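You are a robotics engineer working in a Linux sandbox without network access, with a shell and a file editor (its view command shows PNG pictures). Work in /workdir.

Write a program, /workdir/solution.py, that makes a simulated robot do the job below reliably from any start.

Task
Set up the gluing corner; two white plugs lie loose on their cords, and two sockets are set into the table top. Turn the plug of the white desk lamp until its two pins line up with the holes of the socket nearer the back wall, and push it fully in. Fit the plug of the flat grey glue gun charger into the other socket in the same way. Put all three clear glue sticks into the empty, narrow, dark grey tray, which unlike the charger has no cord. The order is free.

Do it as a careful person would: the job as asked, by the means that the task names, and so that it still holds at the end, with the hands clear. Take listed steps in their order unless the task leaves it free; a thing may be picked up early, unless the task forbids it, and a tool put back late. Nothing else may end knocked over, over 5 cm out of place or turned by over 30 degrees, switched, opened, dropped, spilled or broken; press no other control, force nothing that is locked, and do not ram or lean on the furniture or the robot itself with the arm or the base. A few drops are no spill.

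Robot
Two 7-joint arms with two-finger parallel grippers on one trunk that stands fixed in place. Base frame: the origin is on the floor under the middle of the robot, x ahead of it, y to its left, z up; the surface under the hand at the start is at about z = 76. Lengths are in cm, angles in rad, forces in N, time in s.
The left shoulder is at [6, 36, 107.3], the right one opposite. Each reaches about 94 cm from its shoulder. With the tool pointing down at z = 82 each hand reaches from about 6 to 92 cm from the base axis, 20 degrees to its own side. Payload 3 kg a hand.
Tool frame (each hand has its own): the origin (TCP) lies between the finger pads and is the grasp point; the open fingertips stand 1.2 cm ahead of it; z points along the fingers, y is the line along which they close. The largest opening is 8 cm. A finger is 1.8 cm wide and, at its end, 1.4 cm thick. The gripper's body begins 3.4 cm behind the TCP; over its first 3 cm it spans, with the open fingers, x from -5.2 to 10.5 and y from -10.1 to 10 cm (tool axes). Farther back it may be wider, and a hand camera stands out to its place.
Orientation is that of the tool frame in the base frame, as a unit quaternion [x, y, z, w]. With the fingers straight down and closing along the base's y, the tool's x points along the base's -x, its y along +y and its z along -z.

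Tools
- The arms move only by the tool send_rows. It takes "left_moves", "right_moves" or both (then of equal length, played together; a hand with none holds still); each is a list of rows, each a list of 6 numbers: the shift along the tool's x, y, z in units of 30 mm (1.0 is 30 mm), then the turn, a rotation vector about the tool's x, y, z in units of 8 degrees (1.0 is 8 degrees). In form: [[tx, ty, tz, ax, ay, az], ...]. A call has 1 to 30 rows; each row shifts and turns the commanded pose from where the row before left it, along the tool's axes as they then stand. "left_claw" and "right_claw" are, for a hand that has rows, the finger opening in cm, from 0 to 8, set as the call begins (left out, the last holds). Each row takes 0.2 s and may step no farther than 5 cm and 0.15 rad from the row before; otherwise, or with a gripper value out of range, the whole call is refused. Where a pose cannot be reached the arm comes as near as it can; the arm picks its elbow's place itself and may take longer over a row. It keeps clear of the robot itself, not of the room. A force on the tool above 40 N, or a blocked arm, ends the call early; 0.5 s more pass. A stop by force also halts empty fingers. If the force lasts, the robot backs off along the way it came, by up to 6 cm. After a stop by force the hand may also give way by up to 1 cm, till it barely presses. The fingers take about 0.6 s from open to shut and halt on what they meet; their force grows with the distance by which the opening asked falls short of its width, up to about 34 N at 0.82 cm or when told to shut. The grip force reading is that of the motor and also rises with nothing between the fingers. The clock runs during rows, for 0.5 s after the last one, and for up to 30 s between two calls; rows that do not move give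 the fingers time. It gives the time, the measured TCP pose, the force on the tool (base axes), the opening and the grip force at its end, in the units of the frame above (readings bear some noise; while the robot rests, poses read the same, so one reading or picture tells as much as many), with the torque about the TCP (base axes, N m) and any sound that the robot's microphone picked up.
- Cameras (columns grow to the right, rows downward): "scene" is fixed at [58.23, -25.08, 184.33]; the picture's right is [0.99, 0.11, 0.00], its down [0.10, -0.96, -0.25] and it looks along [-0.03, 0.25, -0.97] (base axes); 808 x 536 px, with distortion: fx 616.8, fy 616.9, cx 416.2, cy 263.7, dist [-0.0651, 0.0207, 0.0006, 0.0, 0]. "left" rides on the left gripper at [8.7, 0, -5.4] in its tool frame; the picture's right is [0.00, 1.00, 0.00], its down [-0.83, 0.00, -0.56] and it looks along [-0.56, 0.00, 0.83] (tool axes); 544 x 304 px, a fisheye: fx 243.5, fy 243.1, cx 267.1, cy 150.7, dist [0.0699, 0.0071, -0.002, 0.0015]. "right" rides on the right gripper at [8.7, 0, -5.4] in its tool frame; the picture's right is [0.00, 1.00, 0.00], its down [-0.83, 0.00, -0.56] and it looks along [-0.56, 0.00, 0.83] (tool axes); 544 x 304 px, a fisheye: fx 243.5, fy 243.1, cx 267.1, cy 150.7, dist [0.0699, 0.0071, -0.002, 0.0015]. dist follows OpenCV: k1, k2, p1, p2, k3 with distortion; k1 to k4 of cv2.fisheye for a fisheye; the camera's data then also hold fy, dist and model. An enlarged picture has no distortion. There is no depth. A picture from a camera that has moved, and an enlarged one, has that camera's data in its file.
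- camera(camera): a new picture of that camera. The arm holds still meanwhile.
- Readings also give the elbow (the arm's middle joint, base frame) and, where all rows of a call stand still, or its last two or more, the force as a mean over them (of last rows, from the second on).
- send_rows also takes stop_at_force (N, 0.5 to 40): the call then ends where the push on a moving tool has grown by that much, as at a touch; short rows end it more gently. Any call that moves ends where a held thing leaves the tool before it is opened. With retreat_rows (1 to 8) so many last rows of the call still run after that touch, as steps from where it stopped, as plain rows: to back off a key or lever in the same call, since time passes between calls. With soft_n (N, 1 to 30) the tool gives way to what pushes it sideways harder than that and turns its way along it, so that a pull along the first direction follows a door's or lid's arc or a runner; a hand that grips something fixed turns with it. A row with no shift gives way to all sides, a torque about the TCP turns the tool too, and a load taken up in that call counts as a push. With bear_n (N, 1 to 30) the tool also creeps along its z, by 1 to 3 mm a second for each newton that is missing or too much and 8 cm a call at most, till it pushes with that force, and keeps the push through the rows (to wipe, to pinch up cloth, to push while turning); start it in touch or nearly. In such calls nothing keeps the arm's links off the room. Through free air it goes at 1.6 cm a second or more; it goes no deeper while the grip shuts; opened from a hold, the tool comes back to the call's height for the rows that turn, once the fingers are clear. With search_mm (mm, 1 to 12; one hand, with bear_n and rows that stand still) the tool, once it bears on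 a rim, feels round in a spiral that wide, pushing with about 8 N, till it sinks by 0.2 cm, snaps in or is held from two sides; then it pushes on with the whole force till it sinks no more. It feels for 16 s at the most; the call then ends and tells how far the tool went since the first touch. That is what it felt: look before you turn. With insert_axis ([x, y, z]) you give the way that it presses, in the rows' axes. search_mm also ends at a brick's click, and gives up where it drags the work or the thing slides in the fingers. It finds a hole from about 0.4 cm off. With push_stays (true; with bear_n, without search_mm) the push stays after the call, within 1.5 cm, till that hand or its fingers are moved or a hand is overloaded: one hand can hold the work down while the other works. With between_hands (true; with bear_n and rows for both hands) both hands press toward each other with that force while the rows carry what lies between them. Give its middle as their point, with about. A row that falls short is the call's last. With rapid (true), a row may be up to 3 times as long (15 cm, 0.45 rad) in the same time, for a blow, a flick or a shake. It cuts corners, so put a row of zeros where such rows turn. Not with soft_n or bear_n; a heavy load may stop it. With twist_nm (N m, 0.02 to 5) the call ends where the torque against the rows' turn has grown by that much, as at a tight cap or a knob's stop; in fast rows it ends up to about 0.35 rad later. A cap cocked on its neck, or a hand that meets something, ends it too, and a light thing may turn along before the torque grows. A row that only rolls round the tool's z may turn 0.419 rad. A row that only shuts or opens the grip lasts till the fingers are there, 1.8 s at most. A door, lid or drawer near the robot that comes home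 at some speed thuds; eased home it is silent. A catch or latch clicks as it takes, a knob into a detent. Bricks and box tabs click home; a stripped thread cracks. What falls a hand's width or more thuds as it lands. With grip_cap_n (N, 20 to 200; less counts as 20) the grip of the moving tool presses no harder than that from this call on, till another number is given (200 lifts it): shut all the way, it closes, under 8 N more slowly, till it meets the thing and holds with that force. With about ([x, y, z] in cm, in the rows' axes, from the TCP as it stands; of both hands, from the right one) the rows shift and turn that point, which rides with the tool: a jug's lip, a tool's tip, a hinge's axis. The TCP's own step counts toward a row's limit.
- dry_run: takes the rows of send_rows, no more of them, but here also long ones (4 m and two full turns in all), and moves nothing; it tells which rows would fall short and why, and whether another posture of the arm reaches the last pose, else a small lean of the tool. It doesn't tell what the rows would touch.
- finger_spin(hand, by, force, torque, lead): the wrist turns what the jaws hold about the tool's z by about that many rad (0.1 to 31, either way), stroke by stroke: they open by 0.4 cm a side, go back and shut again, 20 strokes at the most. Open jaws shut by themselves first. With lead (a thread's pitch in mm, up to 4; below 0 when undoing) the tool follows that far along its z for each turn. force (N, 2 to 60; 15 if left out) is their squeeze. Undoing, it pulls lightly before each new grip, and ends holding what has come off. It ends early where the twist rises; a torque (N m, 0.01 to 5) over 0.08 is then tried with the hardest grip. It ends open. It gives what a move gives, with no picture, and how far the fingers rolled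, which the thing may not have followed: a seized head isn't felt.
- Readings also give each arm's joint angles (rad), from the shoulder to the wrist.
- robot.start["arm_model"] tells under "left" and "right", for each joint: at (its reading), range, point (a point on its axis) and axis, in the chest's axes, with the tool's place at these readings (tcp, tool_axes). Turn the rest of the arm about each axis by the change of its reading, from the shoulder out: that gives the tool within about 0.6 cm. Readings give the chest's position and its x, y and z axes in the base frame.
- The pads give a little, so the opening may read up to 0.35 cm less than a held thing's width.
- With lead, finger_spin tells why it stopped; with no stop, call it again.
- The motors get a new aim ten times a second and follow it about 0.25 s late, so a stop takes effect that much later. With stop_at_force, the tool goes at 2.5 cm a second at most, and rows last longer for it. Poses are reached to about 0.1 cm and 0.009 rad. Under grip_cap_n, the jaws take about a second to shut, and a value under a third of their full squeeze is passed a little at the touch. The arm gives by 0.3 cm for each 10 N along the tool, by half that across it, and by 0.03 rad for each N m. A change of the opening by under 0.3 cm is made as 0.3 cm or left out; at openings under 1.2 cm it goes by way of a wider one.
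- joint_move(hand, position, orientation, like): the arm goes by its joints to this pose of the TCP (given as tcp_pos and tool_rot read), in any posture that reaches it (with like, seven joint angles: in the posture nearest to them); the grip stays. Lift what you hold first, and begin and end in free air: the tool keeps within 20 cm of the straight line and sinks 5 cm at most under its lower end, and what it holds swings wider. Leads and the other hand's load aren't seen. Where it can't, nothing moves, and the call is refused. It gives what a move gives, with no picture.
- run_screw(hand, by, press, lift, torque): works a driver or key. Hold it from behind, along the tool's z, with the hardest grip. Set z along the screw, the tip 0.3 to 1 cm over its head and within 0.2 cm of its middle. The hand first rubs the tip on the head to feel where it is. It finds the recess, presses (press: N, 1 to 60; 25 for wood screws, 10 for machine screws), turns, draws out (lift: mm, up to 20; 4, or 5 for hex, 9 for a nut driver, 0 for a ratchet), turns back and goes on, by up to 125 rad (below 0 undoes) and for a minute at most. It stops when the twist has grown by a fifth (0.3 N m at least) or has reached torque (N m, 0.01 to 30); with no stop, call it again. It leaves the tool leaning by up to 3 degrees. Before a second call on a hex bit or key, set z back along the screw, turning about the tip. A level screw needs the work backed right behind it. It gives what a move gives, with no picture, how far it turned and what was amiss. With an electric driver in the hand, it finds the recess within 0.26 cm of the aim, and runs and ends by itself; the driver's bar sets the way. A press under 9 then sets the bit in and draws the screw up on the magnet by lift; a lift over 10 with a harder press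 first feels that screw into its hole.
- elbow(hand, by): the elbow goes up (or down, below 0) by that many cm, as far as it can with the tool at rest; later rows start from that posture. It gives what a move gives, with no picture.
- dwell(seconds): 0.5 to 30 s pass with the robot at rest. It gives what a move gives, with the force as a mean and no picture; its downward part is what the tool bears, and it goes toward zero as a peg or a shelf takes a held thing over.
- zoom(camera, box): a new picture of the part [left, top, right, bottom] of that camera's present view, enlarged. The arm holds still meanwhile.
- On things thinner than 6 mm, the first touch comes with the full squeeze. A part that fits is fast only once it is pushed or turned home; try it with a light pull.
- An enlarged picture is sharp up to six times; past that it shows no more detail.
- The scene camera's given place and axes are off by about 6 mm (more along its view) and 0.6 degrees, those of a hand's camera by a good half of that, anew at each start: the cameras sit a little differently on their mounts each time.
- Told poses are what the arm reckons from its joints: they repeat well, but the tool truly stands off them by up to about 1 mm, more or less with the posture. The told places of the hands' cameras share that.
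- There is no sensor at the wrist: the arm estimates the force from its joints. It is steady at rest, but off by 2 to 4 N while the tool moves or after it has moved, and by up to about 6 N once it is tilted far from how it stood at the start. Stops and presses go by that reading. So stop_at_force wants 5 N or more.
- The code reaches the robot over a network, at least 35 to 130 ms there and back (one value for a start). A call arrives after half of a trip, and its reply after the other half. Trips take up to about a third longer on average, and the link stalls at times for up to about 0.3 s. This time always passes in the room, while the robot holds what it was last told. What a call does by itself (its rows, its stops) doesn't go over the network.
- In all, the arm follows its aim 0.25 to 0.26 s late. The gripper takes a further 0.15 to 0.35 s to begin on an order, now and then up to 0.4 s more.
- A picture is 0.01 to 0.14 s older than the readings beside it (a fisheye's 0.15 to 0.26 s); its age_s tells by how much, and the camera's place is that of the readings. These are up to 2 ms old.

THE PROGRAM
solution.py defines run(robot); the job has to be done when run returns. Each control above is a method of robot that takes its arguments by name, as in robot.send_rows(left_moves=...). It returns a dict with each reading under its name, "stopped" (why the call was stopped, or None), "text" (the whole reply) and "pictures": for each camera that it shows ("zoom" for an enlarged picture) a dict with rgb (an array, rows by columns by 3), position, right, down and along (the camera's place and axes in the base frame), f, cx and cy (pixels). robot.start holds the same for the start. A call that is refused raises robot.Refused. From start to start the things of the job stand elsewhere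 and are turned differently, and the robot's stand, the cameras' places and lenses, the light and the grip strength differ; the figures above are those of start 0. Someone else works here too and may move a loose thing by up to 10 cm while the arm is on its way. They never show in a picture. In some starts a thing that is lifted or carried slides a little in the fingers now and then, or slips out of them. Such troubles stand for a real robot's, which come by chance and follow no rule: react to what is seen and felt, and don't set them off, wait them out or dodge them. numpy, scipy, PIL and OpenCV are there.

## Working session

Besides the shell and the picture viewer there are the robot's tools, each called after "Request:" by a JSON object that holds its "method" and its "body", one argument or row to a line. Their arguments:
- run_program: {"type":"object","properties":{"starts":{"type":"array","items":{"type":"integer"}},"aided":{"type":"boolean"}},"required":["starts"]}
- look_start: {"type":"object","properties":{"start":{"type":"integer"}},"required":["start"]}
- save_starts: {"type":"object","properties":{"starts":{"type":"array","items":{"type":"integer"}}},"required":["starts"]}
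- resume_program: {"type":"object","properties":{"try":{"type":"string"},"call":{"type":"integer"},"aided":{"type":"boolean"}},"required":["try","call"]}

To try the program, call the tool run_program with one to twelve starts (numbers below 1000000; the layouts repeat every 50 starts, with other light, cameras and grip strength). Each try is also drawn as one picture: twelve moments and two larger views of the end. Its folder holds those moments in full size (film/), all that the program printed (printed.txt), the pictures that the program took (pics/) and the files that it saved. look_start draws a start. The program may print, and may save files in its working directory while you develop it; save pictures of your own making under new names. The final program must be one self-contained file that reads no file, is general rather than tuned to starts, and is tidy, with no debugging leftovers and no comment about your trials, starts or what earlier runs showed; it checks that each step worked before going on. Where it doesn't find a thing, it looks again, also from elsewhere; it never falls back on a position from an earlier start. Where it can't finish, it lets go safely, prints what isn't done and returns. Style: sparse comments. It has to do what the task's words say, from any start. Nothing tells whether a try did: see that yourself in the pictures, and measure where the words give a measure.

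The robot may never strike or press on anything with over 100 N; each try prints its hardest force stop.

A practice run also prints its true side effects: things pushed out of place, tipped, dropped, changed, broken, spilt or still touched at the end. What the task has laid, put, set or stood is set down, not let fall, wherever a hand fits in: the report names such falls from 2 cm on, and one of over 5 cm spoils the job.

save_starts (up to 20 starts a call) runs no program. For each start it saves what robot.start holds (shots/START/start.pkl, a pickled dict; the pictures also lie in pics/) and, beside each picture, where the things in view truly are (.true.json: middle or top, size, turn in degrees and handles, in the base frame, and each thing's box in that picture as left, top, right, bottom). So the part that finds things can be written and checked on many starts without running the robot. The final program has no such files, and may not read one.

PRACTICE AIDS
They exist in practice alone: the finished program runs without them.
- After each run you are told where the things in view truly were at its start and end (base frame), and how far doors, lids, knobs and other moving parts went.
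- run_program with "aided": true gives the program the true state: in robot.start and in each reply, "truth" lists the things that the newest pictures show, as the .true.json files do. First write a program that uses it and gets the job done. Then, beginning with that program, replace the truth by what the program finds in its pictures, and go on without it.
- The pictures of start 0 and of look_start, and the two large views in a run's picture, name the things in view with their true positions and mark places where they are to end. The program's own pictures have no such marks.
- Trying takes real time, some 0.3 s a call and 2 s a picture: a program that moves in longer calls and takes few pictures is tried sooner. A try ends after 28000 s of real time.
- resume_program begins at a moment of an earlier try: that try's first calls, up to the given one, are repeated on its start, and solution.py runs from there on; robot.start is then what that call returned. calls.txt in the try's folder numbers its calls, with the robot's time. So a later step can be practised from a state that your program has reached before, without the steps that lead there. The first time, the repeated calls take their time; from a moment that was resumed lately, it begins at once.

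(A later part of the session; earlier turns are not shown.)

```bash
cd /workdir && ls runs/052_start602 runs/052_start602/film; sed -n '/^\[19[0-9] /,$p' runs/052_start602/log.txt | cut -c1-220 | head -70; sed -n 195,225p runs/052_start602/calls.txt | cut -c1-200
```

```text
runs/052_start602:
calls.txt
dump.pkl
film
film.png
log.txt
pics
printed.txt
solution.py

runs/052_start602/film:
00_0s.png
01_31s.png
02_51s.png
03_76s.png
04_94s.png
05_144s.png
06_192s.png
07_250s.png
08_316s.png
09_371s.png
10_428s.png
11_523s.png
[191 371s] boxes (1.83 0.71 1.32 0.84) (1.05 1.63 0.66 0.52)
[191 371s] plugs (((-20.00 0.00) 1.00 -12.20 100.00 21.50 17.50) ((-2.00 6.00) 0.74 7.50 -17.70 20.00 15.00) ((-42.00 -11.00) 0.61 -119.90 -65.70 12.00 12.00) ((-38.00 -10.00) 0.61 -132.00 -81.70 19.00 5.00))
[191 371s]       TRUTH glue gun charger plug err [-0.09 0.05 -0.05] z 77.20 yaw err 0.16 tilt 0.00 true 0
[191 371s]       TRUTH craft lamp plug err [-0.11 -0.65 0.20] z 78.10 yaw err -1.63 tilt 14.49 true 26
[192 371s] sticks (((-58.00 19.50) 0.25) ((-53.60 57.00) 0.26) ((-52.30 25.30) -0.14) ((-54.10 61.80) -0.20) ((-52.30 -7.80) -0.53) ((-26.40 49.50) -0.00) ((-29.70 30.50) 0.07) ((-44.70 35.00) 0.15))
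[192 371s] STEP lamp
[192 371s] ending -74 8.43 8.43 [-0.99 3.22] [0.00 0.00]
[192 371s] ending 106 7.30 7.30 [-0.99 3.22] [0.00 0.00]
[192 371s] ending -254 35.36 35.36 [-0.99 3.22] [0.00 0.00]
[192 371s] plan right 3.54 grasp [0.00 0.60 0.55] -30.00 skew 0.00 goal [0.00 0.00 1.20] turn -74.23
[192 371s] travel right [89.40 -18.28 86.80] 0.54
[194 397s] plug seen [0.04 0.33 -0.36] 0.42 26.83
[194 397s]       TRUTH craft lamp plug err [-0.04 0.20 -0.09] z 78.10 yaw err 0.63 tilt 26.83 true 26
[194 397s] plan right 9.48 grasp [0.00 0.00 0.70] 18.00 skew -11.00 goal [-6.39 -0.00 1.99] turn 99.63
[194 397s] travel right [89.66 -17.77 86.49] 0.20
[196 404s] plug seen [-0.14 -0.11 0.07] 0.41 24.47
[196 404s]       TRUTH craft lamp plug err [-0.16 0.03 -0.03] z 78.10 yaw err 0.66 tilt 24.47 true 26
[196 404s] plan right 9.32 grasp [0.00 0.00 0.70] 18.00 skew -11.00 goal [-6.39 -0.00 1.99] turn 99.04
[200 414s] carry cost 0.13 0.07 turn 0.02
[204 420s] SETBACK the plug is not squarely in the fingers
[205 423s]    stopped: stopped in row 12 (right hand): the held thing left the tool; the commanded pose is now the measured one
[215 428s] lamps (((-22.80 -0.40 -0.90) -6 0.45) ((-20.60 -20.40 11.10) -53 0.35))
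[216 428s] boxes (0.79 1.55 0.44 1.16) (1.66 0.78 1.09 0.50)
[216 428s] plugs (((-20.00 0.00) 1.00 -12.20 100.00 21.50 18.00) ((-38.00 -10.00) 0.62 -131.50 -63.10 20.00 19.00) ((4.00 -6.00) 0.58 -29.40 -77.70 21.50 18.50) ((-14.00 1.00) 0.57 -23.60 -8.70 21.50 18.50))
[216 428s]       TRUTH glue gun charger plug err [-0.09 0.05 -0.05] z 77.20 yaw err 0.16 tilt 0.00 true 1
[217 428s] sticks (((-24.80 14.10) 0.37) ((-44.70 33.00) 0.25) ((-54.10 56.60) 0.32) ((-51.40 23.40) 0.19) ((-27.20 50.50) -0.19) ((-38.60 51.40) 0.27) ((-48.00 36.50) 0.39) ((-46.10 14.30) 0.25))
[217 428s] travel right [26.28 -13.57 102.90] 0.65
[223 450s] plugs (((-20.00 0.00) 1.00 -12.20 100.00 8.00 17.50) ((-59.00 28.00) 0.56 -167.80 -107.50 11.00 11.00) ((-59.00 -9.00) 0.52 -223.50 -147.40 10.50 10.50) ((-53.00 19.00) 0.51 -170.80 -110.40 4.50 5.00) ((-26.00
[223 450s] searched (-62 8) False
[224 465s] travel left [28.69 25.23 102.90] 1.34
[228 467s] plugs (((-20.00 0.00) 1.00 -12.20 100.00 20.00 9.00) ((-58.00 26.00) 0.65 -198.30 -144.40 21.50 15.00) ((-55.00 21.00) 0.55 -179.30 -120.50 20.00 18.00) ((-26.00 10.00) 0.50 -26.10 -25.10 19.00 4.50))
[228 467s] searched (-62 40) False
[228 467s] travel left [52.21 21.58 102.90] 0.18
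[234 480s] plugs (((-20.00 0.00) 1.00 -12.20 100.00 13.00 19.50) ((-54.00 19.00) 0.54 -141.10 -82.70 20.00 4.00) ((-57.00 24.00) 0.52 -193.30 -137.10 17.00 16.50) ((-20.00 21.00) 0.47 -27.40 -27.40 10.50 11.00))
[234 480s] searched (-38 40) False
[235 495s] travel right [48.76 -14.66 102.90] 0.17
[243 499s] plugs (((-20.00 0.00) 1.00 -12.20 100.00 21.50 18.00) ((-58.00 23.00) 0.63 -159.60 -95.10 11.00 11.00) ((-54.00 17.00) 0.60 -171.20 -108.80 21.00 19.50))
[243 499s] searched (-38 8) False
[243 499s] travel right [72.49 -14.68 102.90] 0.19
[248 512s] plugs (((-20.00 0.00) 1.00 -12.20 100.00 21.50 18.00) ((-14.00 1.00) 0.56 -24.20 -8.60 20.00 19.50) ((-4.00 3.00) 0.54 -24.90 -24.90 5.00 4.50) ((-18.00 9.00) 0.50 -26.20 -17.50 13.50 19.00))
[248 512s] searched (-14 10) False
195 404.4 s send_rows
196 404.5 s zoom
197 407.6 s send_rows
198 409.6 s send_rows
199 411.3 s send_rows
200 414.5 s send_rows
201 416.1 s send_rows
202 417.7 s send_rows
203 418.5 s send_rows
204 419.9 s send_rows
205 422.9 s send_rows
206 424.5 s send_rows
207 426.2 s joint_move
208 428.1 s send_rows
209 428.2 s camera
210 428.3 s zoom
211 428.4 s zoom
212 428.5 s zoom
213 428.6 s zoom
214 428.6 s zoom
215 428.7 s zoom
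216 431.8 s zoom
217 446.9 s zoom
218 449.8 s send_rows
219 449.9 s camera
220 449.9 s zoom
221 450.0 s zoom
222 452.2 s zoom
223 453.2 s zoom
224 464.6 s send_rows
225 467.1 s send_rows
```

```bash
cd /workdir && cat src/g_robot.py
```

```text
# ---------------------------------------------------------------- the robot

class Setback(Exception):
    """A step did not work out; the scene has to be looked at again."""

    weight = 1.0


class Slip(Setback):
    weight = 0.3


def waypoint(centre, frame):
    """A tool pose as six numbers: place, lean and azimuth."""
    swing, azimuth = swing_twist(frame)
    return np.concatenate([centre, swing[..., :2], azimuth[..., None]], -1)


def waypoint_frame(point):
    return from_swing_twist(point[..., 3:] * [1, 1, 0], point[..., 5])


def near_turn(point, other):
    """The same waypoint, its azimuth counted within half a turn of another's."""
    return np.r_[point[:5], other[5] + wrap(point[5] - other[5])]


def step_count(a, b, shift, turn):
    return int(np.ceil(max(norm((b - a)[..., :3]).max() / shift, norm((b - a)[..., 3:]).max() / turn)))


class Rig:
    """Passes calls on to the robot and keeps its latest readings."""

    def __init__(self, robot):
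        self.robot, self.state = robot, dict(robot.start)
        self.arms = [Arm(self, "right"), Arm(self, "left")]
        self.overhead = Camera(self, "scene")

    def call(self, name, **arguments):
        try:
            reply = getattr(self.robot, name)(**arguments)
        except self.robot.Refused as refusal:
            raise Setback(f"{name} was refused: {refusal}")
        if "clock" in reply:
            self.state = {key: value for key, value in self.state.items() if "mean" not in key}
            self.state.update(reply)
        note_call(name, arguments, reply)  # dbg
        return reply


class Camera:
    """Takes pictures and corrects them for the way the camera really sits."""

    def __init__(self, rig, name):
        self.rig, self.name = rig, name
        self.shift, self.turn = np.zeros(3), np.zeros(3)
        self.wide = View(rig.state["pictures"][name])

    def present(self):
        return self.wide.corrected(self.shift, self.turn)

    def picture(self):
        self.wide = View(self.rig.call("camera", camera=self.name)["pictures"][self.name])
        return self.present()

    def enlarge(self, low, high):
        size = self.wide.size
        extent = np.minimum(high - low, size)
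        low = np.clip(low, 0, size - extent)
        box = [int(value) for value in (*low, *(low + extent))]
        reply = self.rig.call("zoom", camera=self.name, box=box)
        return View(reply["pictures"]["zoom"]).corrected(self.shift, self.turn)

    def zoom(self, point, radius):
        view = self.present()
        middle = view.project(point)
        if not view.shows(point, -20):
            raise Setback(f"the {self.name} camera does not see the place")
        half = max(radius / norm(point - view.position) * view.focal[0] * 1.1, 45)
        half = half * np.array([1.5 if self.name == "scene" else 1, 1])
        return self.enlarge(middle - half, middle + half)

    def tiles(self, points, detail):
        """A plain picture, and enlarged ones that cover these points with pixels of about that size."""
        view = self.picture()
        px = view.project(points[view.shows(points, 0)])
        if not len(px):
            return [view]
        side = min(1, detail / view.pixel(points.mean(0))) * view.size
        low, high = px.min(0) - 4, px.max(0) + 4
        counts = np.ceil((high - low) / side).astype(int)
        side = (high - low) / counts
        corners = [low + side * at for at in np.ndindex(*counts)]
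        return [view] + [self.enlarge(corner - 5, corner + side + 5) for corner in corners
                         if ((px > corner) & (px < corner + side)).all(1).any()]


class HandCamera(Camera):
    def __init__(self, arm):
        super().__init__(arm.rig, arm.name)
        self.arm, self.calibrated = arm, False
        self.place, self.axes = arm.pose.local(self.wide.position), self.wide.axes @ arm.pose.frame

    def present(self):
        tool = self.arm.pose
        self.wide.position, self.wide.axes = tool.world(self.place), self.axes @ tool.frame.T
        return super().present()

    def calibrate(self):
        """Finds the camera's mounting error from the edges of the finger pads."""
        if self.calibrated:
            return
        tool, gap = self.arm.pose, self.arm.gap
        view = self.zoom(tool.centre, gap / 2 + 1.8)
        edge_map = EdgeMap(view, tool.centre, gap / 2 + 2.3)
        ends = np.concatenate([(PAD_EDGES + [0, gap / 2, 0]) * [1, side, 1] for side in (-1, 1)])
        share = np.linspace(0.1, 0.9, 6)[:, None, None]
        points = tool.world(ends[:, 0] + share * (ends[:, 1] - ends[:, 0])).reshape(-1, 3)
        tangents = np.tile(unit(ends[:, 1] - ends[:, 0]) @ tool.frame.T, (6, 1))

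        def score(x, slack):
            shift, turn = x[:, None, :3] @ view.axes, rot(x[:, 3:] @ view.axes)
            seen_at = (points - view.position - shift) @ turn + view.position
            doubt = norm(x[:, :3] / 0.35) ** 2 + norm(x[:, 3:] / 0.005) ** 2
            return edge_map.support(seen_at, tangents, slack).mean(1) - 0.002 * doubt

        x = np.zeros((5, 6))
        for slack, spread in ((0.2, 0.3), (0.08, 0.1), (0, 0.04)):
            x, values = climb(lambda x: score(x, slack), x, [spread] * 3 + [0.003] * 3, 9, 100)
        note("calibrate", self.name, x[0, :3], np.degrees(x[0, 3:]), values[0])  # dbg
        if values[0] > 0.4:
            self.shift, self.turn, self.calibrated = x[0, :3], x[0, 3:], True


class Arm:
    def __init__(self, rig, name):
        self.rig, self.name = rig, name
        self.side = 1 if name == "left" else -1
        self.chain = Chain(rig.state["arm_model"][name], np.array(rig.state["chest position"]))
        self.camera = HandCamera(self)
        self.first = {"position": self.reading("tcp_pos").tolist(), "orientation": self.reading("tool_rot").tolist(),
                      "like": self.joints.tolist()}

    def reading(self, key):
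        return np.array(self.rig.state[f"{self.name}_{key}"], float)

    @property
    def pose(self):
        return Pose(self.reading("tcp_pos"), Rotation.from_quat(self.reading("tool_rot")).as_matrix())

    @property
    def point(self):
        return waypoint(self.pose.centre, self.pose.frame)

    @property
    def joints(self):
        return self.reading("joint angles")

    @property
    def gap(self):
        return float(self.reading("finger_gap"))

    @property
    def force(self):
        return self.reading("mean force" if f"{self.name}_mean force" in self.rig.state else "ft_force")

    def send(self, rows, claw=None, **options):
        options[f"{self.name}_moves"] = np.asarray(rows, float).tolist()
        if claw is not None:
            options[f"{self.name}_claw"] = float(claw)
        return self.rig.call("send_rows", **options)

    def grip(self, claw):
        self.send(np.zeros((1, 6)), claw)

    def follow(self, path, claw=None, pace=1.0, **options):
        """Moves through waypoints, the first of which is the present pose; True if it got to the end."""
        points = [path[0]]
        for a, b in zip(path[:-1], path[1:]):
            if norm(b - a) > 1e-4:
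                points += list(np.linspace(a, b, step_count(a, b, 4 * pace, 0.13 * pace) + 1)[1:])
        points = np.array(points + points[-1:] * (len(points) == 1))
        while len(points) > 1:
            frames = waypoint_frame(points[:31])
            rows = np.concatenate([turned(inv(frames[:-1]), np.diff(points[:31, :3], axis=0)) / 3,
                                   np.degrees(rotvec(inv(frames[:-1]) @ frames[1:])) / 8], 1)
            reply = self.send(rows, claw, **options)
            if reply["stopped"]:
                return False
            short = re.search(r"out of reach.*?row (\d+)", reply["text"])
            points = points[max(int(short[1]), 1) if short else len(rows):].copy()
            if short:
                points[0] = near_turn(self.point, points[0])
                if step_count(points[0], points[min(1, len(points) - 1)], 4.9, 0.145) > 1:
                    return False
        return True

    def go(self, centre, frame=None, claw=None, pace=1.0, **options):
        """A short, straight move."""
        goal = waypoint(np.asarray(centre, float), self.pose.frame if frame is None else frame)
        return self.follow([self.point, near_turn(goal, self.point)], claw, pace, **options)

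    def unwind(self):
        """Goes back to the arm's first posture, by its joints once the hand is near there."""
        path = np.tile(self.point, (4, 1))
        path[1:, 2], path[2:, :2], path[3, 2] = max(path[0, 2], TRANSIT_Z + 3), self.first["position"][:2], 104
        if not self.follow(path, 8.0, 0.5) and "force" in str(self.rig.state["stopped"]):
            raise Setback("the hand is caught on something")
        self.rig.call("joint_move", hand=self.name, **self.first)

    def nudge(self, shift, **options):
        """Shifts the commanded pose, which under load is not the measured one, and rests there."""
        count = int(norm(shift) / 0.3) + 1
        row = np.r_[shift @ self.pose.frame / 3 / count, 0, 0, 0]
        return self.send([row] * count + [np.zeros(6)] * 2, **options)
```

```bash
cd /workdir && ls runs/052_start602/pics | grep -v json | tr '\n' ' ' | cut -c1-3000; cat dev/mn.py; cat runs/052_start602/printed.txt | cut -c1-300 | tail -20
```

```text
000_left.png 000_right.png 000_scene.png 001_scene.png 002_zoom.png 004_zoom.png 005_zoom.png 006_zoom.png 007_right.png 011_scene.png 012_zoom.png 013_zoom.png 014_zoom.png 015_zoom.png 016_zoom.png 017_zoom.png 018_zoom.png 019_zoom.png 020_zoom.png 023_zoom.png 024_zoom.png 031_zoom.png 038_zoom.png 042_zoom.png 048_zoom.png 054_zoom.png 057_zoom.png 063_zoom.png 070_zoom.png 073_scene.png 074_zoom.png 075_zoom.png 076_zoom.png 077_zoom.png 078_zoom.png 079_zoom.png 080_zoom.png 081_zoom.png 084_zoom.png 096_scene.png 097_zoom.png 098_zoom.png 099_zoom.png 100_zoom.png 101_zoom.png 102_zoom.png 103_zoom.png 104_zoom.png 108_zoom.png 110_zoom.png 122_scene.png 123_zoom.png 124_zoom.png 125_zoom.png 126_zoom.png 127_zoom.png 128_zoom.png 129_zoom.png 130_zoom.png 133_zoom.png 137_zoom.png 148_scene.png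 149_zoom.png 150_zoom.png 151_zoom.png 152_zoom.png 153_zoom.png 154_zoom.png 155_zoom.png 156_zoom.png 159_zoom.png 163_zoom.png 165_zoom.png 168_zoom.png 169_zoom.png 171_zoom.png 183_zoom.png 187_scene.png 188_zoom.png 189_zoom.png 190_zoom.png 191_zoom.png 192_zoom.png 193_zoom.png 194_zoom.png 195_zoom.png 198_zoom.png 209_scene.png 210_zoom.png 211_zoom.png 212_zoom.png 213_zoom.png 214_zoom.png 215_zoom.png 216_zoom.png 217_zoom.png 218_zoom.png 221_zoom.png 223_zoom.png 237_scene.png 238_zoom.png 239_zoom.png 240_zoom.png 241_zoom.png 242_zoom.png 243_zoom.png 244_zoom.png 245_zoom.png 247_right.png 248_zoom.png 249_zoom.png 250_zoom.png 252_zoom.png 255_left.png 256_zoom.png 257_zoom.png 260_left.png 261_zoom.png 262_zoom.png 263_zoom.png 264_zoom.png 267_right.png 268_zoom.png 269_zoom.png 270_zoom.png 271_zoom.png 272_zoom.png 273_zoom.png 276_right.png 277_zoom.png 278_zoom.png 279_zoom.png 280_zoom.png 
# mn.py RUN cols n,n,n [aspect]: montage of the pictures with these numbers
import sys,glob,cv2,numpy as np
d=glob.glob('/workdir/runs/'+sys.argv[1]+'*')[-1]; F=[sorted(glob.glob('%s/pics/%03d_*.png'%(d,int(n))))[0] for n in sys.argv[3].split(',')]
c=int(sys.argv[2]); W=min(1560//c,520); H=int(W*float(sys.argv[4] if len(sys.argv)>4 else 0.62)); I=[]
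for f in F:
    im=cv2.imread(f); s=min(W/im.shape[1],H/im.shape[0]); im=cv2.resize(im,None,fx=s,fy=s,interpolation=cv2.INTER_AREA)[:H,:W]; o=np.zeros((H,W,3),np.uint8); o[:im.shape[0],:im.shape[1]]=np.clip(im*(150/np.median(im)),0,255); cv2.putText(o,f.split('/')[-1][:-4],(4,16),0,0.55,(0,255,255),2); I.append(o)
I+=[I[0]*0]*(-len(I)%c); cv2.imwrite('/workdir/dev/a.png',np.vstack([np.hstack(I[i:i+c]) for i in range(0,len(I),c)]))
Setback (lamp): the plug is not squarely in the fingers
Setback (lamp): the plug is not squarely in the fingers
Not done: the lamp's plug is not in its socket
```

View /workdir/runs/052_start602/film.png

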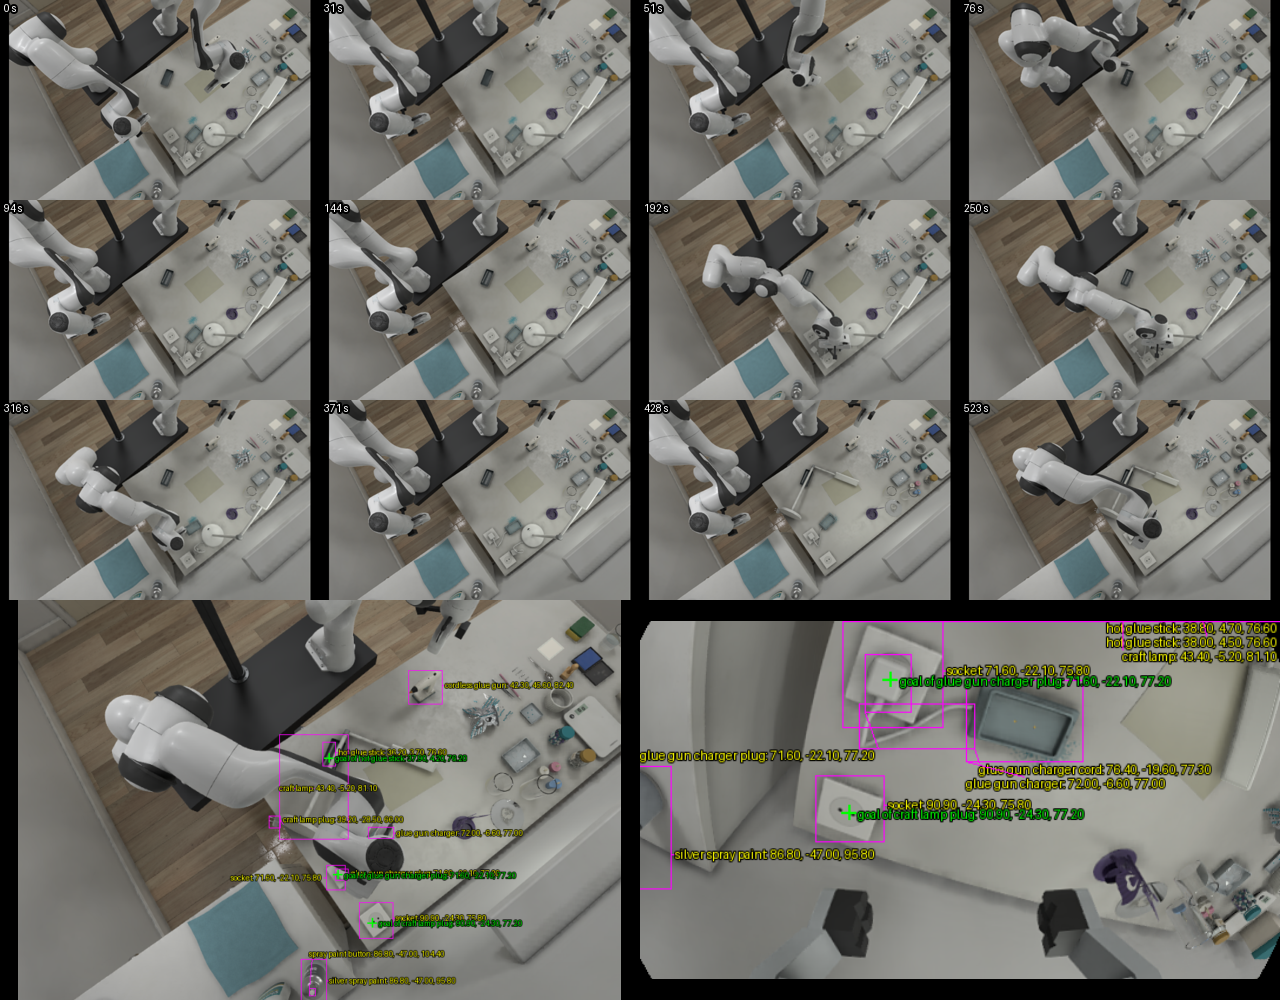

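```bash
cd /workdir && cat src/h_plan.py
```

```text
# ---------------------------------------------------------------- planning

BLOCKED = 50.0
HOVER = 7.0
TRANSIT_Z = TABLE_Z + 17
DIRECT = np.array([np.nan, np.nan, 0, 0])


class Block:
    """An upright box, its upright edges rounded, that the arms keep clear of."""

    def __init__(self, pose, low, high, rounding=0.0):
        self.pose = Pose(pose.world(np.add(low, high) / 2), pose.frame)
        self.half, self.rounding = np.subtract(high, low) / 2, rounding

    def distance(self, points):
        x, y, z = np.moveaxis(np.abs(self.pose.local(points)) - self.half, -1, 0)
        x, y = x + self.rounding, y + self.rounding
        flat = np.hypot(np.maximum(x, 0), np.maximum(y, 0)) + np.minimum(np.maximum(x, y), 0) - self.rounding
        return np.hypot(np.maximum(flat, 0), np.maximum(z, 0)) + np.minimum(np.maximum(flat, z), 0)


def clearance(blocks, centres, radii):
    """The least gap between each set of spheres and the table or a block."""
    gaps = centres[..., 2] - TABLE_Z
    for block in blocks:
        gaps = np.minimum(gaps, block.distance(centres))
    return gaps - radii


def hand_cost(blocks, centres, frames, gap, load=None):
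    """Grows as the hand comes near something, and is huge where it would touch."""
    balls, radii, body = hand_spheres(gap)
    if load is not None:
        balls = np.concatenate([np.broadcast_to(balls, (len(load), *balls.shape)), load[..., :3]], 1)
        radii = np.concatenate([radii, load[0, :, 3]])
    gaps = clearance(blocks, balls @ inv(frames) + centres[:, None], radii)
    return crowding(gaps[:, :body].min(1), 1.5) + crowding(gaps[:, body:].min(1), 0.4)


def crowding(gap, wanted):
    return 2 * np.maximum(1 - gap / wanted, 0) ** 2 + (gap < 0) * (BLOCKED - 20 * gap)


def play(chain, joints, paths, blocks, gap, load=None):
    """Runs paths through the arm model; returns their costs and the postures they end in."""
    effort, risk, miss = np.zeros((3, len(paths)))
    for leg, (a, b) in enumerate(zip(paths.swapaxes(0, 1)[:-1], paths.swapaxes(0, 1)[1:])):
        for point in np.linspace(a, b, step_count(a, b, 4.0, 0.22) + 1)[1:]:
            frames, before = waypoint_frame(point), joints
            joints, error = chain.track(joints, point[:, :3], frames)
            effort += np.abs(joints - before) @ [1, 1, 1, 1, 0.6, 0.6, 0.4]
            miss = np.maximum(miss, error)
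            if leg:
                cost = hand_cost(blocks, point[:, :3], frames, gap, load if leg < paths.shape[1] - 2 else None)
                risk = np.maximum(risk, cost + crowding(clearance(blocks, *chain.links(joints)).min(1), 2.5))
    limit = np.minimum(joints - chain.low, chain.high - joints).min(1)
    return 0.1 * effort + risk + 6 * np.maximum(0.25 - limit, 0) + (miss > 0.4) * (BLOCKED + miss), joints


def both_ways(turn):
    turn = wrap(turn)
    return turn, turn - 2 * np.pi * np.where(turn < 0, -1, 1)


def wrist_change(chain, starts, ends):
    """Roughly how far the last joint turns between two waypoints."""
    swing = bearing(ends[..., :3] - chain.shoulder) - bearing(starts[..., :3] - chain.shoulder)
    return wrap(swing) - (ends[..., 5] - starts[..., 5])


def routes(chain, joints, starts, goals, heights, blocks, gap, load=None, vias=DIRECT):
    """The best way from each start to its goal: up, across and down. Returns costs, postures, paths.

    An empty hand may turn either way round; a loaded one turns as its goal says. A via holds a place to pass,
    how far the turn there is ahead of half the whole turn, and an extra height at the start."""
    options, extra = [], []
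    turns = goals[:, 5] - starts[:, 5]
    turns = both_ways(turns) if load is None else [turns]
    for turn, (rank, height), inward in itertools.product(turns, enumerate(heights), (0, 1)):
        end = goals.copy()
        end[:, 5] = starts[:, 5] + turn
        up, over = starts.copy(), end.copy()
        up[:, 2] = np.maximum(starts[:, 2], height + vias[..., 3])
        over[:, 2] = np.maximum(end[:, 2], height)
        via = (up + over) / 2
        if inward:
            out = via[:, :2] - chain.shoulder[:2]
            via[:, :2] = chain.shoulder[:2] + unit(out) * np.clip(norm(out) - 6, 45, 62 if load is None else 90)[:, None]
            via[:, 5] = over[:, 5] if load is None else via[:, 5]
        via[:, :2] = np.where(np.isnan(vias[..., :2]), via[:, :2], vias[..., :2])
        via[:, 5] += vias[..., 2]
        options.append(np.stack([starts, up, via, over, end], 1))
        extra.append(np.full(len(starts), 0.3 * rank + 0.3 * inward))
    paths, costs = np.concatenate(options), np.concatenate(extra)
    owner = np.tile(np.arange(len(starts)), len(options))
    ends = joints[owner]
    likely = chain.overturn(ends[:, 6] + wrist_change(chain, paths[:, 0], paths[:, -1])) < 1.0
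    costs[~likely] = np.inf
    if likely.any():
        played, ends[likely] = play(chain, ends[likely], paths[likely], blocks, gap,
                                    None if load is None else load[owner[likely]])
        costs[likely] += played
    best = costs.reshape(len(options), -1).argmin(0) * len(starts) + np.arange(len(starts))
    return costs[best], ends[best], paths[best]


class Goal(Pose):
    """A place for a thing and the turn that leads there.

    A plug's goal belongs to an ending and, if the plug is pivoted there, has the way the tool's x must face."""

    def __init__(self, pose, cost, turn, ending=None, facing=(0, 0, 0), via=DIRECT):
        super().__init__(pose.centre, pose.frame)
        self.cost, self.turn, self.ending, self.facing = cost, turn, ending, np.array(facing, float)
        self.via = ending.via if ending else via


def goals_at(thing, pose, cost=0.0):
    turns = both_ways(pose.yaw - thing.yaw)
    return [Goal(pose, cost + 0.1 * turn ** 2, turn) for turn in turns]


def gathered(things, *names):
    return [np.array([getattr(thing, name) for thing in things], float) for name in names]


class Handling:
    """How a kind of thing is held: grasps in its own frame, finger openings, covering spheres, carrying heights."""

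    def __init__(self, grasps, opening, release, spheres, lifts):
        self.grasps, self.opening, self.release = grasps, opening, release
        self.spheres, self.lifts = np.array(spheres, float), lifts

    def load(self, centres, frames):
        """The covering spheres in the tool frames of these grasps."""
        balls = (self.spheres[:, :3] - centres[:, None]) @ frames
        return np.concatenate([balls, np.broadcast_to(self.spheres[:, 3:], (*balls.shape[:2], 1))], -1)


def tip_depth(pitch):
    """How far the fingertips reach below the TCP when the tool leans."""
    return 1.2 * np.cos(pitch) + 0.9 * abs(np.sin(pitch))


def pinches(axes, pitches, offsets, offset_cost, height):
    """Grasps along level axes of a thing, the TCP's height given by lean and offset; their score is a cost."""
    return [Pose(heading(axis) * offset + UP * height(pitch, offset), tool_frame(axis + flip, pitch),
                 1.5 * pitch ** 2 + offset_cost * abs(offset) ** 3)
            for axis in np.radians(axes) for flip in (0, np.pi) for pitch in np.radians(pitches) for offset in offsets]


FAR_LEANS = (0, 20, 32, 42, 52)
PLUG_SPHERES = [(0, 0, 0, 2.3), (0, 0, -2.2, 0.9), (0, -2.8, 0.15, 0.5)]
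END_PINCHES = [Pose(0.15 * UP - 1.8 * grasp.frame[:, 2], grasp.frame, 12.0)
               for grasp in pinches([0], np.r_[-85:-20:10, 25:90:10], [0], 0.0, lambda *_: 0.0)]
PLUG = Handling(pinches([90], (-30, -20, -10, 0, 10, 18, 25, 32, 39, 45, 51), (-1.5, -1.1, -0.6, 0, 0.6, 1.1, 1.5),
                        1.5, lambda pitch, offset: 0.7 - 0.25 * abs(offset)) + END_PINCHES,
                5.8, 4.8, PLUG_SPHERES, (82.5, 85.5))
PLUG_CORNERS = Handling(pinches([32, 45, 57, 90, 123, 135, 148], FAR_LEANS, (-1.0, 0, 1.0), 1.0, lambda *_: 0.4)
                        + [grasp for grasp in pinches([-15, 0, 15, 75, 90, 105], FAR_LEANS[2:], (-2.6, -2.1, 2.1, 2.6),
                                                      0.3, lambda *_: 0.5) if dot(grasp.centre, grasp.frame[:, 2]) < 0]
                        + [Pose(-back * grasp.frame[:, 2], grasp.frame, 1 + back ** 2) for back in (0.6, 1.4, 2.1)
                           for grasp in pinches([72, 90, 108], (62, 72, 82, 92, 102), [0], 0.0, lambda *_: 0.0)],
                        6.6, 6.6, PLUG_SPHERES, (80.5, 83.5))
PLUG_FALLEN = Handling([Pose(np.zeros(3), rot([0, side * roll, 0])).carrying(grasp) for side in (-1, 1)
                        for roll, offsets in ((0.4, [0]), (0.6, [0]), (0.75, [0]), (0.9, [0]), (1.57, [-1.3, 1.3]))
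                        for grasp in pinches([75, 90, 105], (-20, *FAR_LEANS), offsets, 1.0, lambda *_: 0.5)]
                       + [Pose(grasp.centre, grasp.frame) for grasp in END_PINCHES],
                       5.8, 5.2, PLUG_SPHERES[:1], (81.5, 84.5))
CORD = Handling(pinches([-30, 0, 30], FAR_LEANS, [0], 0.0, lambda *_: 0.0), 3.6, 3.0, [(0, 0, 0, 0.3)], (78.5, 80.0))
STICK = Handling(pinches([0], (-15, 0, 15, 30, 42), (-3.5, -2, 0, 2, 3.5), 0.06,
                         lambda pitch, offset: tip_depth(pitch) - 0.22),
                 2.6, 1.2, [(x, 0, 0, 0.4) for x in (-4.7, -2.3, 2.3, 4.7)], (81.3, 85.0, 92.0))
STICK_NARROW, STICK_ASKEW = (Handling(STICK.grasps, opening, STICK.release, STICK.spheres, STICK.lifts)
                             for opening in (1.5, 5.0))
LEANS, MOST_LEAN = np.radians(np.arange(-24, 49, 3.0)), np.radians(53)


def stretch_cost(spare):
    cost = 2 * np.maximum(1 - spare / 4, 0) ** 2 + 6 * np.maximum(1 - spare / 0.9, 0) ** 2
    return np.where(spare > -0.2, cost, np.inf)


def standing_cost(arm, blocks, centres, frames, gap):
    costs = stretch_cost(arm.chain.spare_reach(centres, frames))
    costs[frames[:, 2, 2] > -np.cos(MOST_LEAN)] = np.inf
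    near = costs < BLOCKED
    if near.any():
        costs[near] += hand_cost(blocks, centres[near], frames[near], gap)
    return costs


def lean_costs(arm, blocks, points, facing):
    """The tool's frames for all leans, facing one way, and the cost of each at each of some close points."""
    frames = tool_frame(np.full(len(LEANS), bearing(facing)), LEANS)
    room = hand_cost(blocks, np.tile(points.mean(0), (len(LEANS), 1)), frames, PLUG.release)
    return frames, 1.5 * LEANS ** 2 + room + stretch_cost(arm.chain.spare_reach(points[:, None], frames))


def placings(arm, blocks, handling, grasps, starts, goals):
    """For each grasp, held at its start, and each goal: the cost of being there and the tool's waypoint."""
    centres, frames, costs, turns, facings = gathered(goals, "centre", "frame", "cost", "turn", "facing")
    grasp_centres, grasp_frames = gathered(grasps, "centre", "frame")
    centres, frames = centres + turned(frames, grasp_centres[:, None]), frames @ grasp_frames[:, None]
    places = waypoint(centres, frames)
    places[..., 5] = starts[:, 5:] + turns + wrap(places[..., 5] - starts[:, 5:] - turns)
    wrist = arm.joints[6] + wrist_change(arm.chain, arm.point, starts)
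    middle = (arm.chain.low[6] + arm.chain.high[6]) / 2
    wrist = (middle + wrap(wrist - middle))[:, None] + wrist_change(arm.chain, starts[:, None], places)
    facing = dot(frames[..., 0], facings) >= 0.5 * norm(facings)
    costs = np.where(facing & (arm.chain.overturn(wrist) < 0.7), costs, np.inf)
    for k, goal in enumerate(goals):
        if goal.facing.any():
            costs[:, k] += lean_costs(arm, blocks, goal.ending.seat.world(grasp_centres), goal.facing)[1].min(1)
    open_ = costs < BLOCKED
    costs[open_] += standing_cost(arm, blocks, centres[open_] + 0.4 * UP, frames[open_], handling.release)
    return costs, places


def pairings(arm, blocks, handling, thing, goals, skew=0.0, container=()):
    """The grasps that can be taken, with their waypoints, and their costs and waypoints at each goal."""
    centres, frames, costs = gathered(handling.grasps, "centre", "frame", "score")
    centres, frames = thing.world(centres), yawed(skew) @ thing.frame @ frames
    costs += standing_cost(arm, [*blocks, *container], centres, frames, handling.opening)
    costs += 0.2 * max(-arm.side * thing.centre[1] - 0.2 * thing.centre[0], 0)
    open_ = np.flatnonzero(costs < BLOCKED)
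    if not len(open_):
        return [], np.zeros((0, 6)), np.zeros((0, len(goals))), None
    grasps, picks = [handling.grasps[k] for k in open_], waypoint(centres[open_], frames[open_])
    there, places = placings(arm, blocks, handling, grasps, picks, goals)
    return grasps, picks, costs[open_, None] + there, places


Plan = collections.namedtuple("Plan", "cost arm handling grasp skew goal")


def plan_move(arms, blocks, handling, thing, goals, skews=(0.0,), limit=BLOCKED, container=()):
    """The best plan for moving a thing, or None.

    Fingers that close at a skew turn the thing square. The container's blocks count only at the grasp."""
    best = Plan(limit, None, None, None, None, None)
    for skew, arm in itertools.product(skews, arms):
        grasps, picks, costs, places = pairings(arm, blocks, handling, thing, goals, skew, container)
        costs = costs + 20 * skew ** 2 + (skew != 0)
        order = np.argsort(costs, axis=None)
        for first in range(0, min(240, len(order)), 40):
            g, k = np.unravel_index(order[first:first + 40], costs.shape)
            hopeful = costs[g, k] + 0.5 < best.cost
            if not hopeful.any():
                break
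            g, k = g[hopeful], k[hopeful]
            used, which = np.unique(g, return_inverse=True)
            coming, joints, _ = plan_travel(arm, blocks, picks[used], handling.opening)
            total = costs[g, k] + coming[which]
            open_ = total < best.cost
            if not open_.any():
                continue
            g, k = g[open_], k[open_]
            load = handling.load(*gathered([grasps[i] for i in g], "centre", "frame"))
            total = total[open_] + routes(arm.chain, joints[which[open_]], picks[g], places[g, k], handling.lifts,
                                          blocks, handling.release, load, gathered(goals, "via")[0][k])[0]
            i = total.argmin()
            if total[i] < best.cost:
                best = Plan(total[i], arm, handling, grasps[g[i]], skew, goals[k[i]])
    return best if best.arm else None


def plan_carry(arm, blocks, handling, grasp, goals):
    """The best goal for a thing that is held, and the path of the tool there."""
    (costs,), (ends,) = placings(arm, blocks, handling, [grasp], arm.point[None], goals)
    k = np.argsort(costs)[:32]
    k = k[costs[k] < BLOCKED]
    if not len(k):
        return None, None
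    load = np.repeat(handling.load(grasp.centre[None], grasp.frame[None]), len(k), 0)
    ways, _, paths = routes(arm.chain, np.tile(arm.joints, (len(k), 1)), np.tile(arm.point, (len(k), 1)),
                            ends[k], handling.lifts, blocks, handling.release, load, gathered(goals, "via")[0][k])
    best = (costs[k] + ways).argmin()
    if costs[k[best]] + ways[best] > 20: dump("carry", joints=arm.joints, name=arm.name, tool=arm.pose, path=paths[best], load=load[0], blocks=[(b.pose, b.half, b.rounding) for b in blocks])  # dbg
    note("carry cost", costs[k[best]], ways[best], "turn", np.degrees(paths[best, -1, 5] - paths[best, 0, 5]))  # dbg
    return (goals[k[best]], paths[best]) if costs[k[best]] + ways[best] < BLOCKED else (None, None)


def plan_press(arm, blocks, top):
    """The tool's pose with its shut fingertips on a plug's top, and the place of their lowest edge in its frame."""
    azimuths, leans, insets = (part.ravel() for part in np.meshgrid(
        np.arange(24) * np.pi / 12, np.radians(np.arange(-18, 49, 6)), (0, 0.5, 1.0, 1.4)))
    frames, tips = tool_frame(azimuths, leans), np.stack([-0.8 * np.sign(leans), 0 * leans, 0 * leans + 1.2], -1)
    centres = top + insets[:, None] * unit((arm.chain.shoulder - top) * [1, 1, 0]) - turned(frames, tips)
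    costs = leans ** 2 + 4 * insets + standing_cost(arm, blocks, centres - 0.5 * UP, frames, 0.0)
    k = np.argsort(costs)[:60]
    costs = costs[k] + plan_travel(arm, blocks, waypoint(centres[k], frames[k]), 0.0)[0]
    best = k[costs.argmin()]
    return (Pose(centres[best], frames[best]), tips[best]) if costs.min() < BLOCKED else (None, None)


def plan_travel(arm, blocks, targets, gap):
    """Costs, end postures and paths of the empty hand going to each of these waypoints."""
    near = norm((targets[:, :3] - arm.pose.centre)[:, :2]).min() < 6
    heights = (TABLE_Z + 9, TRANSIT_Z) if near else (TRANSIT_Z, TRANSIT_Z + 9)
    return routes(arm.chain, np.tile(arm.joints, (len(targets), 1)), np.tile(arm.point, (len(targets), 1)),
                  targets, heights, blocks, gap)
```

```bash
cd /workdir && python3 dev/mn.py 052_start602 4 84,108,110,133,137,198,221,223 0.9 && cat dev/dbg.py
```

```text
import re as _re, time as _time
_S = {"clock": 0, "n": 0, "truth": None, "pic": 0}


def _fmt(x):
    if isinstance(x, np.ndarray): return "[" + " ".join(_fmt(v) for v in x) + "]"
    if isinstance(x, (float, np.floating)): return f"{x:.2f}"
    if isinstance(x, (list, tuple)): return "(" + " ".join(_fmt(v) for v in x) + ")"
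    return str(x)


def note(*a):
    with open("log.txt", "a") as f:
        f.write(f"[{_S['n']} {_S['clock']:.0f}s] " + " ".join(_fmt(x) for x in a) + "\n")


def note_call(name, arguments, reply):
    _S["n"] += 1
    _S["clock"] = reply.get("clock", _S["clock"])
    if reply.get("truth"): _S["truth"] = reply["truth"]
    if reply.get("stopped"): note("   stopped:", reply["stopped"][:110])
    for line in reply["text"].split("\n"):
        if name not in ("zoom", "camera") and not line.startswith(("left_", "right_", "chest", "clock", "right joints", "left joints", "stopped in", "stops so far", "hardest press")):
            note("   text:", line[:200])


def check(name, centre, frame=None):
    things = [t for t in _S["truth"] or [] if t["name"].endswith(name) and "centre" in t and t.get("size")]
    if not things: return
    t = min(things, key=lambda t: norm(np.array(t["centre"]) - centre))
    extra = [] if frame is None else ["yaw err", wrap(np.degrees(bearing(frame[:, 0])) - t["yaw"], 360 if "plug" in name else 180), "tilt", np.degrees(np.arccos(min(frame[2, 2], 1))), "true", t["tilt"]]
    note("      TRUTH", t["name"], "err", centre - t["centre"], "z", t["centre"][2], *extra)


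def _plain(x):
    if isinstance(x, View):
        return ("view", {**{k: v for k, v in vars(x).items() if k not in ("rgb", "cache")}, "key": int(x.rgb[::7, ::11].astype(int).sum())})
    if isinstance(x, Pose): return ("pose", (x.centre, x.frame, x.score))
    if isinstance(x, Scene): return ("scene", {k: _plain(v) for k, v in vars(x).items()})
    if isinstance(x, dict): return ("dict", {k: _plain(v) for k, v in x.items()})
    if isinstance(x, (list, tuple)): return ("list", [_plain(v) for v in x])
    return ("raw", x)


def dump(kind, **things):
    import pickle
    with open("dump.pkl", "ab") as f:
        pickle.dump((kind, _S["n"], _S["truth"], _plain(things)), f)
```

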